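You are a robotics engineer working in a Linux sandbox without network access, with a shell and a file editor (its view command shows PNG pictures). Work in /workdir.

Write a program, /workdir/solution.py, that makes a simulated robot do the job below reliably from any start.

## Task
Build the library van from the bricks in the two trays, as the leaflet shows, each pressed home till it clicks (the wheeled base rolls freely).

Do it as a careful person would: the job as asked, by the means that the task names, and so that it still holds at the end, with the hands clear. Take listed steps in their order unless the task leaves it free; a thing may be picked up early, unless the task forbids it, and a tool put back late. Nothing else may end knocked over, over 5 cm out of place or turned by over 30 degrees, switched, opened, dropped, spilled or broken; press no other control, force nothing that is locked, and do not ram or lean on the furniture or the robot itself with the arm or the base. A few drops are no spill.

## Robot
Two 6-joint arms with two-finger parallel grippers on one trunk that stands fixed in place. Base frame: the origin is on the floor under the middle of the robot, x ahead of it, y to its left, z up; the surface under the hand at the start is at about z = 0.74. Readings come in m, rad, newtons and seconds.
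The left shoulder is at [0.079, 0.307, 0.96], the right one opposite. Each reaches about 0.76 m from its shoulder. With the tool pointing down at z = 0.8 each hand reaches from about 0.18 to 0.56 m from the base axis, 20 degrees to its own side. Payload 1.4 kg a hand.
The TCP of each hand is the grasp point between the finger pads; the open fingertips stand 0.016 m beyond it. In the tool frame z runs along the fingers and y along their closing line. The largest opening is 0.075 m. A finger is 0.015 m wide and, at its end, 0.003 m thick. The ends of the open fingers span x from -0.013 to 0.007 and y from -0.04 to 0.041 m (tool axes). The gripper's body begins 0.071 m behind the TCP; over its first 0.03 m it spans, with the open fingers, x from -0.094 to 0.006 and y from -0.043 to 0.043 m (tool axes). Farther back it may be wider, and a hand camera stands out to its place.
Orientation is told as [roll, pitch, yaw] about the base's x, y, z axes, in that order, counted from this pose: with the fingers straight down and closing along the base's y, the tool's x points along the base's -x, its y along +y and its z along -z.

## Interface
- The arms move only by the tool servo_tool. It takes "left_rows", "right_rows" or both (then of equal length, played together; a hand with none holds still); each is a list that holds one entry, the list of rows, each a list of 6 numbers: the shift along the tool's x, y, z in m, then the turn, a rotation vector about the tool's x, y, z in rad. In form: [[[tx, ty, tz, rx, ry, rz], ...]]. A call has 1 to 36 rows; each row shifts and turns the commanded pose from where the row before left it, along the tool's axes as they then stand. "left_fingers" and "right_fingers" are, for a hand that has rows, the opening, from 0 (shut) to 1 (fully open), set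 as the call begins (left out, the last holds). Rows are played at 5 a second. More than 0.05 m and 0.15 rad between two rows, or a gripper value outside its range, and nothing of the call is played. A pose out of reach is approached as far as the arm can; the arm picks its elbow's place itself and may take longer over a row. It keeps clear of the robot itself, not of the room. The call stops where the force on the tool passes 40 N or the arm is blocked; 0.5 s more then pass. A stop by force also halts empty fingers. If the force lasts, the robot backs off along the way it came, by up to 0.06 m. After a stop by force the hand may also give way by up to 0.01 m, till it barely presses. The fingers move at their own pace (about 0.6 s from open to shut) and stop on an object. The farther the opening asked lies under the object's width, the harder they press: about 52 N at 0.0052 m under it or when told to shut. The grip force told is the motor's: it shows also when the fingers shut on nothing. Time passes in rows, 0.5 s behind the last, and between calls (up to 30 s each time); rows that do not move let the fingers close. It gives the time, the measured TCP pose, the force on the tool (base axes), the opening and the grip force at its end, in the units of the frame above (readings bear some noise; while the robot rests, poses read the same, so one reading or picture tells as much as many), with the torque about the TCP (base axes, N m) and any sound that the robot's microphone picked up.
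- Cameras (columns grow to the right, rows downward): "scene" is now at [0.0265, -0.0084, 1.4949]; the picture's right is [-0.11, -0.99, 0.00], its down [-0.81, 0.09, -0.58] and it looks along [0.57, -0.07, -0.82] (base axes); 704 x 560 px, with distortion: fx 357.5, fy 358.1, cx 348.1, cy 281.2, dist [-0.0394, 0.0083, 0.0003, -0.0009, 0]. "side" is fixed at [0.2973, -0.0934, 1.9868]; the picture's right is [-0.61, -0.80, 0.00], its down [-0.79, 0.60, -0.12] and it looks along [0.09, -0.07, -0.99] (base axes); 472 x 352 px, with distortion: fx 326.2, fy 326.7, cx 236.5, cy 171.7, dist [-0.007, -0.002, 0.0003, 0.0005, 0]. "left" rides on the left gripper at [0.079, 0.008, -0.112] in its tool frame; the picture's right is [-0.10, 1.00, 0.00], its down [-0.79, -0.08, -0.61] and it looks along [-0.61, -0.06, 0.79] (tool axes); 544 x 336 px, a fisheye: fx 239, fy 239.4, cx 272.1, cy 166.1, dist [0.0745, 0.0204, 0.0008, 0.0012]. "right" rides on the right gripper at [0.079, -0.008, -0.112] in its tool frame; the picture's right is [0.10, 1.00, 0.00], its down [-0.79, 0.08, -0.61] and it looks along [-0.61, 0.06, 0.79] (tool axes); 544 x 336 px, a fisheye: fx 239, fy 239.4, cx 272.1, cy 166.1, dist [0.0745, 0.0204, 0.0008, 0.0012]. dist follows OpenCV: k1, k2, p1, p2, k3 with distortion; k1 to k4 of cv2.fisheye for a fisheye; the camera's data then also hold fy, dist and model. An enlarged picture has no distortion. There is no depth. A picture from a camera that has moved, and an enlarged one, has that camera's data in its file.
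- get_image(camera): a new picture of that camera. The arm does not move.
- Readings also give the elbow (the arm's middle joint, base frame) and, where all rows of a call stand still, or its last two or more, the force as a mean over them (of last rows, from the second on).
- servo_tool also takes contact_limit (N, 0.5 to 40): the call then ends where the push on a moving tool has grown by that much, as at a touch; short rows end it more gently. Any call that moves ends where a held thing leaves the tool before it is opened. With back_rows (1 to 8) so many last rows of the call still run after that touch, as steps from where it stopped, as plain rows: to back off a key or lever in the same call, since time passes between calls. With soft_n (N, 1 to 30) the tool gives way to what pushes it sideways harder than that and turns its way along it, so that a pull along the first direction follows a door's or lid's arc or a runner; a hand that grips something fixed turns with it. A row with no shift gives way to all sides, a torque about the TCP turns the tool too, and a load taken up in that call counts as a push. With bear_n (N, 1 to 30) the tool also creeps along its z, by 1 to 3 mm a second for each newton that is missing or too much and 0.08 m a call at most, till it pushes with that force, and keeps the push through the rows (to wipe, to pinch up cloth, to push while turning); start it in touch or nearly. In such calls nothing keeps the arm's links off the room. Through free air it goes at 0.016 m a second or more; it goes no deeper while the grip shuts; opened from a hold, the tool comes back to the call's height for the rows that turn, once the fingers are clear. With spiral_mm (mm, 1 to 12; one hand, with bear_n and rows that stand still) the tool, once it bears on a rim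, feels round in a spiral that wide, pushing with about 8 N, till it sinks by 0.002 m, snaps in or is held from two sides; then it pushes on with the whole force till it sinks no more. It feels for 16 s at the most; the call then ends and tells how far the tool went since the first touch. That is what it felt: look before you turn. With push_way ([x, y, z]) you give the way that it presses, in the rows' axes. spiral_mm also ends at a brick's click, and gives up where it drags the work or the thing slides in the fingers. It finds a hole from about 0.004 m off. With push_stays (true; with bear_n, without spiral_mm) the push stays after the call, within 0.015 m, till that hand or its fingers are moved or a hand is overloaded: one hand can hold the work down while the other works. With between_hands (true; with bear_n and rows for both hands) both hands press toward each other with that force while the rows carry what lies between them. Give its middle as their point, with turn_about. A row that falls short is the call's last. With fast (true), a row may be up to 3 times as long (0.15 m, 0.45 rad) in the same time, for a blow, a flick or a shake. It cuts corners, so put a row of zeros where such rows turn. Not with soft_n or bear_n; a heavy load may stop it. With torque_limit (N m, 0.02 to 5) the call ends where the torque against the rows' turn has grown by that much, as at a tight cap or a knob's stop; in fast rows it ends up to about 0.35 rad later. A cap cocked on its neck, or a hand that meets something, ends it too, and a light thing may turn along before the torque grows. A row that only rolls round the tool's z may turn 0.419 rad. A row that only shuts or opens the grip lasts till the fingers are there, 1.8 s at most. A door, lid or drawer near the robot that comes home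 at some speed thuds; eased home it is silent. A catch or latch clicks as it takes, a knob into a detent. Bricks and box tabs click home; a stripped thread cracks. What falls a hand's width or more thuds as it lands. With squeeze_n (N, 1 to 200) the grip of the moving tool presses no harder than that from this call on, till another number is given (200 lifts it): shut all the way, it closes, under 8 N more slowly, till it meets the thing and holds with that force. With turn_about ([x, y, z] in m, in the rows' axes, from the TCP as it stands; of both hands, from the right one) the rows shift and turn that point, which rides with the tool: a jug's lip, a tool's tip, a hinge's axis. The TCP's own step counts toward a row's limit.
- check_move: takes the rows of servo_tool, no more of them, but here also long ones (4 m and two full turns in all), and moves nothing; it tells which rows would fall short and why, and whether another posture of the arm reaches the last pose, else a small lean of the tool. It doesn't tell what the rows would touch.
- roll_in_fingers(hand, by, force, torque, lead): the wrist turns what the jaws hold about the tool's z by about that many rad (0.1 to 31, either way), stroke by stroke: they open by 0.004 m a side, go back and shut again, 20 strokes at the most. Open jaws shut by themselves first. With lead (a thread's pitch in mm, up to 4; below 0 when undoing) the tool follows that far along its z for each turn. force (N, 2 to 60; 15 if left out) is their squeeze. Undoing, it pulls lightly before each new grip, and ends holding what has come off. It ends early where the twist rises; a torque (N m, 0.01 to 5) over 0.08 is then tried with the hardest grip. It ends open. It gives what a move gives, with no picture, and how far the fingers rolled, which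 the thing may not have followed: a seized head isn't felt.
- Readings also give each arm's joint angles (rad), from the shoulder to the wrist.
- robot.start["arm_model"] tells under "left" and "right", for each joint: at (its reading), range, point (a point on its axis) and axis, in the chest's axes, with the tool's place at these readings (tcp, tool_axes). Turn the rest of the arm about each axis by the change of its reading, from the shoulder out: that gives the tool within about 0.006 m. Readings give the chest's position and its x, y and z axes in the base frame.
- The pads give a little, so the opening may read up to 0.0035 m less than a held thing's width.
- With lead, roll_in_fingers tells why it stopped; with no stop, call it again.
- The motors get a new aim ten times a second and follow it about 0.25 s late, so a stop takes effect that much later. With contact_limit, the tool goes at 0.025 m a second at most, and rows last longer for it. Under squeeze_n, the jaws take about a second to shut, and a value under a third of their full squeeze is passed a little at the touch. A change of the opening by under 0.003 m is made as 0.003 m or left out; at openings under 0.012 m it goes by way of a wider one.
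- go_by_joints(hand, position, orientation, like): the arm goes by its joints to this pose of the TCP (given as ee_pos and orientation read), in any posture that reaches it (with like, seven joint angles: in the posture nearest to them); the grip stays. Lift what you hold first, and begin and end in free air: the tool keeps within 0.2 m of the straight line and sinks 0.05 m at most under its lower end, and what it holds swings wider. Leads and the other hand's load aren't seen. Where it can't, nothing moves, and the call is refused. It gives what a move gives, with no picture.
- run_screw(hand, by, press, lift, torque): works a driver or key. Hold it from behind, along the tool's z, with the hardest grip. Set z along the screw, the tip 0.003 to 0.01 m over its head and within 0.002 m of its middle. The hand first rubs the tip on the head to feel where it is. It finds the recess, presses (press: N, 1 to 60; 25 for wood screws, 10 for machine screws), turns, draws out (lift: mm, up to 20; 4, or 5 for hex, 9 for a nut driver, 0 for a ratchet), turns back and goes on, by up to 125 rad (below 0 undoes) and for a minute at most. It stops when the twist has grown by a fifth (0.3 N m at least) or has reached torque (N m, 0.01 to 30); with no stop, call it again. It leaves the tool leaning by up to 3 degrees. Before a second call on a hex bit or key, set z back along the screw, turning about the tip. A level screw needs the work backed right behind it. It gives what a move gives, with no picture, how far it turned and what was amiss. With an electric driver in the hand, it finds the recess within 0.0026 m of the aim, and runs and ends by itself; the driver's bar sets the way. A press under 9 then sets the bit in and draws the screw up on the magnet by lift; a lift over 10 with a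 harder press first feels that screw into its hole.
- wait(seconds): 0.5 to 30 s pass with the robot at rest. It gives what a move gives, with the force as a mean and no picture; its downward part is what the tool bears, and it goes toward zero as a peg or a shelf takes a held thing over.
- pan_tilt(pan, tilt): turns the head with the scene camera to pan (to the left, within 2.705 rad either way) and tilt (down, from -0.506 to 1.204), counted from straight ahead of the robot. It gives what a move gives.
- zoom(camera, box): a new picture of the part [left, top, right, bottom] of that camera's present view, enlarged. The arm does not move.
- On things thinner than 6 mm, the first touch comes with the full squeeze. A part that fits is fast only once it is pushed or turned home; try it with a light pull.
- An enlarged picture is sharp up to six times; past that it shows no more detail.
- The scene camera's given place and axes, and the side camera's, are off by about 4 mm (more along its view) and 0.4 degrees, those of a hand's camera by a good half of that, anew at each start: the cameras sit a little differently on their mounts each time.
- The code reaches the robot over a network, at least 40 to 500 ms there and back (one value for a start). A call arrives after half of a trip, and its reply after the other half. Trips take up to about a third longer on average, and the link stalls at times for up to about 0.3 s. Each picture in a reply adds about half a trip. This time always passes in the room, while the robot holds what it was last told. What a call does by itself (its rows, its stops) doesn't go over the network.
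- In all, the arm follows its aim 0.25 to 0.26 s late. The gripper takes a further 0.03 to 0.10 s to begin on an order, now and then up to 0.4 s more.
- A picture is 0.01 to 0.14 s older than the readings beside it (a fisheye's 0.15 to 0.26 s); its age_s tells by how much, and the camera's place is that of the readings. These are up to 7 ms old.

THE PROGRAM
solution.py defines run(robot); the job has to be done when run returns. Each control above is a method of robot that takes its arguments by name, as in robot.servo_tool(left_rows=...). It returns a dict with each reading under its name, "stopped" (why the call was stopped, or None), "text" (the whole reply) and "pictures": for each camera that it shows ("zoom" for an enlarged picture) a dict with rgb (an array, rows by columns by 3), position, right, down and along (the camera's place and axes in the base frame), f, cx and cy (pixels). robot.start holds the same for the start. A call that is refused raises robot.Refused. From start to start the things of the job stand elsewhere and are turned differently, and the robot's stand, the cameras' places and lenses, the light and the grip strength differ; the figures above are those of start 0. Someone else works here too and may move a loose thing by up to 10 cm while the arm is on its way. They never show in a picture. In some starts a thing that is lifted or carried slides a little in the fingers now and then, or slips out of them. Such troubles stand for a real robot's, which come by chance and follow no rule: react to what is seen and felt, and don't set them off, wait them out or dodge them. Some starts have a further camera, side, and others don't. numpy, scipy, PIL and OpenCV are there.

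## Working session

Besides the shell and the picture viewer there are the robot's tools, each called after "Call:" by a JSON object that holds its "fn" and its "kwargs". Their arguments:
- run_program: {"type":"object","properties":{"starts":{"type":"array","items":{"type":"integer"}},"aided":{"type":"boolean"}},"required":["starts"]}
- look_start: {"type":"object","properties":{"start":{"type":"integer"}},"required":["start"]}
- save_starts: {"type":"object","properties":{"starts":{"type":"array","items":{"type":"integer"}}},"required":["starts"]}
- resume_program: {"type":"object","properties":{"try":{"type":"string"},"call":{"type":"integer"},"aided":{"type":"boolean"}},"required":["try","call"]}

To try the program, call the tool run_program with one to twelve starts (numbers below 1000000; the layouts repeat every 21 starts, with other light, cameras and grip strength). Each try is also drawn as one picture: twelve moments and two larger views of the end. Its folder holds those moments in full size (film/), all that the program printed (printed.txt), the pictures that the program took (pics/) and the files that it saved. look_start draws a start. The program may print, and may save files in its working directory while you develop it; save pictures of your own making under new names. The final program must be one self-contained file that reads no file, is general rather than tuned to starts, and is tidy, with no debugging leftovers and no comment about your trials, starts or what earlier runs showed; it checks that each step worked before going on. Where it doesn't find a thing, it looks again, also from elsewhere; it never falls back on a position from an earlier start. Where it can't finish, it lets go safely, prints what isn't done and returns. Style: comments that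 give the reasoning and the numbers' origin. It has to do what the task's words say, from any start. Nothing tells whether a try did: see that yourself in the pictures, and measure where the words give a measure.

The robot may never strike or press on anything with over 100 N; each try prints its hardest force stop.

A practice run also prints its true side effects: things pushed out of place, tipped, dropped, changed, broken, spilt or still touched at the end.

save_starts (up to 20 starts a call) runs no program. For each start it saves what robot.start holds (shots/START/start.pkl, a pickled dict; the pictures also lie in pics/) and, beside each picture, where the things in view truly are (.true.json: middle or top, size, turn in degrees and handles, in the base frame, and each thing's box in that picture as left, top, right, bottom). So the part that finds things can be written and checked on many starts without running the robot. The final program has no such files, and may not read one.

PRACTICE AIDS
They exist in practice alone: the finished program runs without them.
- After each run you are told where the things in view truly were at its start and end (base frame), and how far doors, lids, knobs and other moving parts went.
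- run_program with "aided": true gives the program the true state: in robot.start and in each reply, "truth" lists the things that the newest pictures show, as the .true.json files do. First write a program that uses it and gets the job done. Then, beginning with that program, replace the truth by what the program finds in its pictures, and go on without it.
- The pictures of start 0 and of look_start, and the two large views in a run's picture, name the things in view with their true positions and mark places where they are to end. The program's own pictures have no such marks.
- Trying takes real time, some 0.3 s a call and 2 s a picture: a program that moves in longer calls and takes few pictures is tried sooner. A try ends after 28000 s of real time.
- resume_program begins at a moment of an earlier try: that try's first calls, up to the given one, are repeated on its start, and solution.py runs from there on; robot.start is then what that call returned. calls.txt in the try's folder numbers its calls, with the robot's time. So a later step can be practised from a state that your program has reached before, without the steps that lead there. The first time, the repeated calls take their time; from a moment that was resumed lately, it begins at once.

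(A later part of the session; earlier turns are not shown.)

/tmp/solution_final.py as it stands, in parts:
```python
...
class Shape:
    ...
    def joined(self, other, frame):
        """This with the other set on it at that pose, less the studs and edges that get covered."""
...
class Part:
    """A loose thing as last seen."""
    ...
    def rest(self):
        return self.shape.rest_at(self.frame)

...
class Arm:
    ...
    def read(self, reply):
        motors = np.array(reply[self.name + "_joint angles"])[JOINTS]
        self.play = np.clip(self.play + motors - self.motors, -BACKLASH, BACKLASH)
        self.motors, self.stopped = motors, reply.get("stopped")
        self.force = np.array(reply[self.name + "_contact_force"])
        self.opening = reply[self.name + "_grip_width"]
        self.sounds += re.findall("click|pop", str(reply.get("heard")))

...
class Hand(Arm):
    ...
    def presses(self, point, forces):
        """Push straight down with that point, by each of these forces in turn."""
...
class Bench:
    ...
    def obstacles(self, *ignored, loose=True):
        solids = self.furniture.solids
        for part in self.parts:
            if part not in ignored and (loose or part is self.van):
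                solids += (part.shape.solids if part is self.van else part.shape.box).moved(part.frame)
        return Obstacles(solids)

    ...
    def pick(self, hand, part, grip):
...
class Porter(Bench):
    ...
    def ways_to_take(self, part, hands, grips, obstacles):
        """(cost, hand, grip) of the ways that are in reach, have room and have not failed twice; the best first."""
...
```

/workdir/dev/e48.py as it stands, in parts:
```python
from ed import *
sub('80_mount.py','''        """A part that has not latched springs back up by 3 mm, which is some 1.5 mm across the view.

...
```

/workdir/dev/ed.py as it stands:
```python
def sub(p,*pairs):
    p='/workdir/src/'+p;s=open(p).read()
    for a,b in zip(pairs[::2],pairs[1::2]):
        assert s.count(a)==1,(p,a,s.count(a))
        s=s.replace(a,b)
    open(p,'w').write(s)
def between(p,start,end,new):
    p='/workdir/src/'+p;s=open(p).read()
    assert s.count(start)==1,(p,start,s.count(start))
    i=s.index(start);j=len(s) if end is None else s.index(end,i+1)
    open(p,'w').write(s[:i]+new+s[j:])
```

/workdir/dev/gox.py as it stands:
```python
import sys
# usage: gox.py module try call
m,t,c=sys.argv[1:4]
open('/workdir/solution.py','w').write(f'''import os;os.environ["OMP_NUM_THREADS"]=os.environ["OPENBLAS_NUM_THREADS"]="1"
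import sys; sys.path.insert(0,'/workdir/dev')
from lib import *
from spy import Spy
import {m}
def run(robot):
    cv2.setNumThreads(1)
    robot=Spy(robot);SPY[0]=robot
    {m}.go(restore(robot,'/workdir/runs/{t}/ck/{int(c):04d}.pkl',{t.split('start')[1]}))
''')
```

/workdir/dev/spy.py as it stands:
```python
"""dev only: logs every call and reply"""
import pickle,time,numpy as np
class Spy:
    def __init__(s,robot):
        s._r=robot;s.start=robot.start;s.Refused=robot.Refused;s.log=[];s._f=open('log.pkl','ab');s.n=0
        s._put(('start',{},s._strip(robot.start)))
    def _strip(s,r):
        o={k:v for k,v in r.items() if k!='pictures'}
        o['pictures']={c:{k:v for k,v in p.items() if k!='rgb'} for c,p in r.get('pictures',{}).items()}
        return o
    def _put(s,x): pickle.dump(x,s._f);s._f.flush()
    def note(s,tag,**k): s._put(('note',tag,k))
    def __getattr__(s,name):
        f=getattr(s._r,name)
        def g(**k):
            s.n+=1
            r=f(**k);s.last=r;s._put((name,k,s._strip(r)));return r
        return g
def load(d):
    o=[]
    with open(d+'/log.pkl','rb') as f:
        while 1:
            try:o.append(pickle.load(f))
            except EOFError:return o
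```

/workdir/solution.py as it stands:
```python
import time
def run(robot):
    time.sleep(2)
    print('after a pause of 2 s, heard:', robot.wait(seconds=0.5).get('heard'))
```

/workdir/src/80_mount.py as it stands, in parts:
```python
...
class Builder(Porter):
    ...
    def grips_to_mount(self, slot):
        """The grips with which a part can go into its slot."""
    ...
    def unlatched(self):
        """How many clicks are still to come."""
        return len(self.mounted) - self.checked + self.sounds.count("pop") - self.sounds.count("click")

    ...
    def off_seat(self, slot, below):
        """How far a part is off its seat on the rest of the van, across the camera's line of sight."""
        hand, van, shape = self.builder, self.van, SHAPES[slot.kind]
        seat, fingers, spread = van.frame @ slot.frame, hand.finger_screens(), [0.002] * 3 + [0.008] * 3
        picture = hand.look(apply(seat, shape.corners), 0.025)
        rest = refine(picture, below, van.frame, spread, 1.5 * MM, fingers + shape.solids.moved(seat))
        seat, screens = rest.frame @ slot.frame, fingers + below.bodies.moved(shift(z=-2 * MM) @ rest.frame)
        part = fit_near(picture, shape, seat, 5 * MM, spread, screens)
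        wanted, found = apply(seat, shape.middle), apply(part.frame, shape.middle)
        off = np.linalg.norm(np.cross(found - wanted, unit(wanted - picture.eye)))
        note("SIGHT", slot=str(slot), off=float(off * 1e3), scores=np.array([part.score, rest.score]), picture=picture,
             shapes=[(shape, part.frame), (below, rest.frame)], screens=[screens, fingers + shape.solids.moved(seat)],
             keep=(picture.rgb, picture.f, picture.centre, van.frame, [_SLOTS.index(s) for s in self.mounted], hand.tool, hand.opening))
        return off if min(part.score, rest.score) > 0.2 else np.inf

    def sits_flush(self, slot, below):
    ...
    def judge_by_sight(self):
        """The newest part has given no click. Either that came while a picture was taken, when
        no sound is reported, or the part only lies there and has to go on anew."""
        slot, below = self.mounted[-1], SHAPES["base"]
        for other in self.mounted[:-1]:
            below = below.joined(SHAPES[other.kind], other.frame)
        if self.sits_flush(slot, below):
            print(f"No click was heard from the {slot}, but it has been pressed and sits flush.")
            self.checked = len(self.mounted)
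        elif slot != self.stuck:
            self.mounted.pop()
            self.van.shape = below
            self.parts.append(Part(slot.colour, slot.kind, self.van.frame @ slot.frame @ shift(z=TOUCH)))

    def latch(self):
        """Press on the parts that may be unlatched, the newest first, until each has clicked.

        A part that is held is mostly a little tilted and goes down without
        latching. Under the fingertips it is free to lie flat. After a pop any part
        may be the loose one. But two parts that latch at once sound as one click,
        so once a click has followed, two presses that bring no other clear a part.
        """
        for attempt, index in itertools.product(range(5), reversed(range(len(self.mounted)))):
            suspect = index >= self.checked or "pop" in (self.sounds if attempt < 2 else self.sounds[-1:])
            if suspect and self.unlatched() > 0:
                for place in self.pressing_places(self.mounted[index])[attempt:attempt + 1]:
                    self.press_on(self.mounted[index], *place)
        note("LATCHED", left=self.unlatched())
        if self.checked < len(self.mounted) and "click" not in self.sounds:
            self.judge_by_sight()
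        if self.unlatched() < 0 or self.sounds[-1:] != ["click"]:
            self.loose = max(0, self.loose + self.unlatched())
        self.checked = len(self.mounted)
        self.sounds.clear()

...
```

```bash
cd /workdir && ls runs/062_start187/ck | sed -n 1,14p | tr '\n' ' '; python - <<'E'
import sys; sys.path.insert(0,'dev')
import spy
L=[x for x in spy.load('runs/062_start187') if x[0]!='note']
for i in range(300,322):
    n,k,r=L[i]; print(i,n,r.get('time'),r.get('heard'),r.get('right_ee_pos'),r.get('right_contact_force'),r.get('stopped'))
print([(i,r['heard']) for i,(n,k,r) in enumerate(L) if r.get('heard')])
E
cat > dev/x10.py <<'E'
# dev only: pulls on the newest part
from lib import *
def go(job):
    hand=job.builder; slot,below=job.mounted[-1],SHAPES['base']
    for o in job.mounted[:-1]: below=below.joined(SHAPES[o.kind],o.frame)
    job.mounted.pop(); job.van.shape=below
    part=Part(slot.colour,slot.kind,job.van.frame@slot.frame); job.parts.append(part)
    def show(t):
        r=job.robot.get_image(camera=hand.name)
        print(t,job.sounds,hand.force,[(x['name'][:26],x['centre'][2],x['tilt']) for x in r['truth'] if 'slop' in x['name'] or 'wheel' in x['name']])
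    show('before')
    _,_,grip=min(itertools.islice(job.ways_to_take(part,[hand],job.grips_to_mount(slot),job.obstacles(part)),4),key=lambda w:w[0])
    try: job.pick(hand,part,grip)
    except Trouble as t: print(t)
    show('lifted'); hand.read(job.robot.wait(seconds=10)); show('held')
E
python dev/gox.py x10 062_start187 352
```

```text
0000.pkl 0029.pkl 0044.pkl 0062.pkl 0078.pkl 0112.pkl 0132.pkl 0170.pkl 0189.pkl 0242.pkl 0258.pkl 0352.pkl 0406.pkl 0423.pkl 300 zoom None None None None None
301 servo_tool 511.5 None [0.4212, -0.2033, 0.7973] [-3.6, 0.0, 2.8] None
302 servo_tool 512.9 None [0.4215, -0.2032, 0.7976] [0.2, 0.1, 0.8] None
303 servo_tool 514.3 None [0.4214, -0.2028, 0.7977] [2.0, -0.6, 0.6] None
304 servo_tool 515.8 None [0.4215, -0.2028, 0.7977] [1.2, -0.5, 0.6] None
305 servo_tool 518.4 None [0.4202, -0.2042, 0.8423] [0.7, -0.2, -0.8] None
306 zoom None None None None None
307 servo_tool 520.5 None [0.4231, -0.208, 0.8272] [-3.2, -0.2, -0.6] None
308 zoom None None None None None
309 servo_tool 523.5 None [0.4231, -0.2053, 0.8155] [2.0, 0.1, 0.1] None
310 zoom None None None None None
311 servo_tool 526.0 None [0.4239, -0.207, 0.813] [0.2, -0.7, 2.9] None
312 servo_tool 528.2 None [0.4238, -0.2068, 0.8128] [-1.6, -0.5, 3.9] None
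313 servo_tool 531.2 None [0.4196, -0.2086, 0.804] [0.2, 0.3, 27.4] None
314 servo_tool 534.1 None [0.419, -0.2089, 0.8021] [1.0, 1.0, 29.4] None
315 servo_tool 537.1 None [0.4188, -0.2088, 0.8018] [0.8, -0.1, 32.6] None
316 servo_tool 538.5 None [0.4234, -0.2065, 0.8087] [1.2, 0.2, 10.3] None
317 servo_tool 539.9 None [0.4233, -0.2052, 0.81] [0.4, -1.0, 2.7] None
318 servo_tool 541.9 None [0.4218, -0.2062, 0.831] [-1.5, -0.4, -0.9] None
319 servo_tool 543.5 None [0.4366, -0.2006, 0.8273] [-2.8, -1.0, -0.4] None
320 zoom None None None None None
321 servo_tool 546.6 None [0.4397, -0.2014, 0.8169] [-1.3, 0.8, -0.7] None
[(105, 'click'), (163, 'click'), (239, 'click'), (401, 'click'), (475, 'click'), (538, 'click'), (594, 'click'), (715, 'pop, pop, pop, click, thud'), (1067, 'click'), (1142, 'click'), (1168, 'click'), (1203, 'click'), (1208, 'pop'), (1218, 'click'), (1220, 'pop'), (1226, 'click'), (1330, 'click'), (1523, 'click'), (1564, 'click'), (1738, 'pop'), (1810, 'click'), (1847, 'click'), (1963, 'click'), (2069, 'click'), (2127, 'thud, thud')]
```

Call:
{"fn": "resume_program", "kwargs": {"try": "062_start187", "call": 352, "aided": true}}

```text
start 187: the program ran to its end; ended at 631 s after 14 calls; force stops 0; side effects: van is still touched; picture: runs/064_start187/film.png
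truly, at the start (base frame, m): black wheeled base middle [0.55, -0.121, 0.758], turned -151.0 degrees; teal two-by-four brick middle [0.445, -0.599, 0.752], turned -154.0 degrees; teal two-by-four brick middle [0.363, -0.159, 0.752], turned -97.0 degrees; teal two-by-four brick middle [0.643, 0.401, 0.752], turned 25.0 degrees; teal two-by-four sloped brick middle [0.496, -0.387, 0.758], turned -163.0 degrees; red one-by-two brick middle [0.28, -0.001, 0.752], turned 160.0 degrees; yellow one-by-two brick middle [0.431, 0.157, 0.758], turned -107.0 degrees; blue one-by-two brick middle [0.574, 0.287, 0.758], turned 58.0 degrees; green one-by-two brick middle [0.571, -0.401, 0.758], turned -67.0 degrees; purple one-by-two brick middle [0.572, -0.334, 0.758], turned -126.0 degrees; orange one-by-two brick middle [0.433, 0.088, 0.758], turned -8.0 degrees; white one-by-two window frame middle [0.334, -0.523, 0.767], turned 171.0 degrees; white one-by-two window frame middle [0.407, -0.414, 0.767], turned 136.0 degrees; white one-by-four window frame middle [0.454, -0.23, 0.761], turned 24.0 degrees; white one-by-four window frame middle [0.294, -0.203, 0.761], turned 56.0 degrees; teal two-by-four building plate middle [0.556, 0.184, 0.751], turned 122.0 degrees
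truly, at the end (base frame, m): black wheeled base middle [0.403, -0.171, 0.784], turned 112.0 degrees; teal two-by-four brick middle [0.406, -0.136, 0.81], turned -68.0 degrees; teal two-by-four brick middle [0.376, -0.148, 0.81], turned 112.0 degrees; teal two-by-four brick middle [0.409, -0.186, 0.81], turned 22.0 degrees; teal two-by-four sloped brick middle [0.421, -0.216, 0.81], turned -68.0 degrees; red one-by-two brick middle [0.28, -0.001, 0.752], turned 160.0 degrees; yellow one-by-two brick middle [0.431, 0.157, 0.758], turned -107.0 degrees; blue one-by-two brick middle [0.574, 0.287, 0.758], turned 58.0 degrees; green one-by-two brick middle [0.571, -0.401, 0.758], turned -66.0 degrees; purple one-by-two brick middle [0.572, -0.334, 0.758], turned -126.0 degrees; orange one-by-two brick middle [0.433, 0.088, 0.758], turned -8.0 degrees; white one-by-two window frame middle [0.334, -0.523, 0.767], turned 171.0 degrees; white one-by-two window frame middle [0.407, -0.414, 0.767], turned 136.0 degrees; white one-by-four window frame middle [0.444, -0.318, 0.767], turned 165.0 degrees; white one-by-four window frame middle [0.294, -0.203, 0.761], turned 56.0 degrees; teal two-by-four building plate middle [0.556, 0.184, 0.751], turned 122.0 degrees
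before [] [-1.5 -1.1 -0.7] [('black wheeled base', 0.758, 0), ('teal two-by-four sloped br', 0.784, 1)]
lifted [] [ 0.6 -0.1 -1.9] [('black wheeled base', 0.784, 1), ('teal two-by-four sloped br', 0.81, 1)]
held [] [ 0.1  0.4 -1.6] [('black wheeled base', 0.784, 1), ('teal two-by-four sloped br', 0.81, 1)]
```

```bash
cd /workdir/dev && cat > e49.py <<'E'
from ed import *
sub('80_mount.py','''        """The newest part has given no click. Either that came while a picture was taken, when
        no sound is reported, or the part only lies there and has to go on anew."""
''','''        """A click is still missing after all presses. Either it went unheard, as sounds do while a
        picture is taken, or the newest part only lies there and has to go on anew."""
''','''            print(f"No click was heard from the {slot}, but it has been pressed and sits flush.")
''','''            print(f"The {slot} has given no click of its own, but it has been pressed and sits flush.")
''','''        if self.checked < len(self.mounted) and "click" not in self.sounds:
''','''        if self.checked < len(self.mounted) and self.unlatched() > 0:
''','''        return off if min(part.score, rest.score) > 0.2 else np.inf
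''','''        return off if min(part.score, rest.score) > 0.27 else np.inf      # bare studs can score that much
''')
E
python e49.py && cd .. && python dev/build.py && cp -r src dev/src_v12 && cp solution.py /tmp/solution_v12.py && diff /tmp/solution_final.py solution.py; python -m pyflakes solution.py 2>&1 | head; python -c "import solution; print('imports')"; grep -nE "note\(|open\(|_SLOTS|checkpoint|pickle" solution.py; awk 'length>120' solution.py | wc -l; rm -rf runs/062*/pics __pycache__
```

```text
/workdir/solution.py 2863 lines
2540a2541,2579
>     def off_seat(self, slot, below):
>         """How far a part is off its seat on the rest of the van, across the camera's line of sight."""
>         hand, van, shape = self.builder, self.van, SHAPES[slot.kind]
>         seat, fingers, spread = van.frame @ slot.frame, hand.finger_screens(), [0.002] * 3 + [0.008] * 3
>         picture = hand.look(apply(seat, shape.corners), 0.025)
>         rest = refine(picture, below, van.frame, spread, 1.5 * MM, fingers + shape.solids.moved(seat))
>         seat, screens = rest.frame @ slot.frame, fingers + below.bodies.moved(shift(z=-2 * MM) @ rest.frame)
>         part = fit_near(picture, shape, seat, 5 * MM, spread, screens)
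>         wanted, found = apply(seat, shape.middle), apply(part.frame, shape.middle)
>         off = np.linalg.norm(np.cross(found - wanted, unit(wanted - picture.eye)))
>         return off if min(part.score, rest.score) > 0.27 else np.inf      # bare studs can score that much
> 
>     def sits_flush(self, slot, below):
>         """A part that is down reads under 0.7 mm off. One that lies on top of its studs is 4 mm up,
>         which is 1.8 mm across the view. From one side a shift can hide that, so it has to look flush from two.
>         """
>         hand, van, flush = self.builder, self.van, 0
>         for yaw in range(0, 360, 90):
>             view = pose(pointing(yaw * DEG), (*slot.frame[:2, 3], van.shape.high[2] + 0.022 + FINGERTIP))
>             if flush < 2 and hand.slack(van.frame @ view) > 0.05:
>                 self.travel(hand, hand.joints_for(van.frame @ view), FULL_OPENING)
>                 self.locate(hand, van, 8 * MM)
>                 flush += self.off_seat(slot, below) < MM
>         return flush == 2
> 
>     def judge_by_sight(self):
>         """A click is still missing after all presses. Either it went unheard, as sounds do while a
>         picture is taken, or the newest part only lies there and has to go on anew."""
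>         slot, below = self.mounted[-1], SHAPES["base"]
>         for other in self.mounted[:-1]:
>             below = below.joined(SHAPES[other.kind], other.frame)
>         if self.sits_flush(slot, below):
>             print(f"The {slot} has given no click of its own, but it has been pressed and sits flush.")
>             self.checked = len(self.mounted)
>         elif slot != self.stuck:
>             self.mounted.pop()
>             self.van.shape = below
>             self.parts.append(Part(slot.colour, slot.kind, self.van.frame @ slot.frame @ shift(z=TOUCH)))
> 
2554,2560c2593,2594
<         if self.checked < len(self.mounted) and "click" not in self.sounds and self.mounted[-1] != self.stuck:
<             # The newest part has not clicked at all, so it only lies there and has to go on anew.
<             slot = self.mounted.pop()
<             self.parts.append(Part(slot.colour, slot.kind, self.van.frame @ slot.frame @ shift(z=TOUCH)))
<             self.van.shape = SHAPES["base"]
<             for slot in self.mounted:
<                 self.van.shape = self.van.shape.joined(SHAPES[slot.kind], slot.frame)
---
>         if self.checked < len(self.mounted) and self.unlatched() > 0:
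>             self.judge_by_sight()
python3.13: No module named pyflakes
imports
0
```

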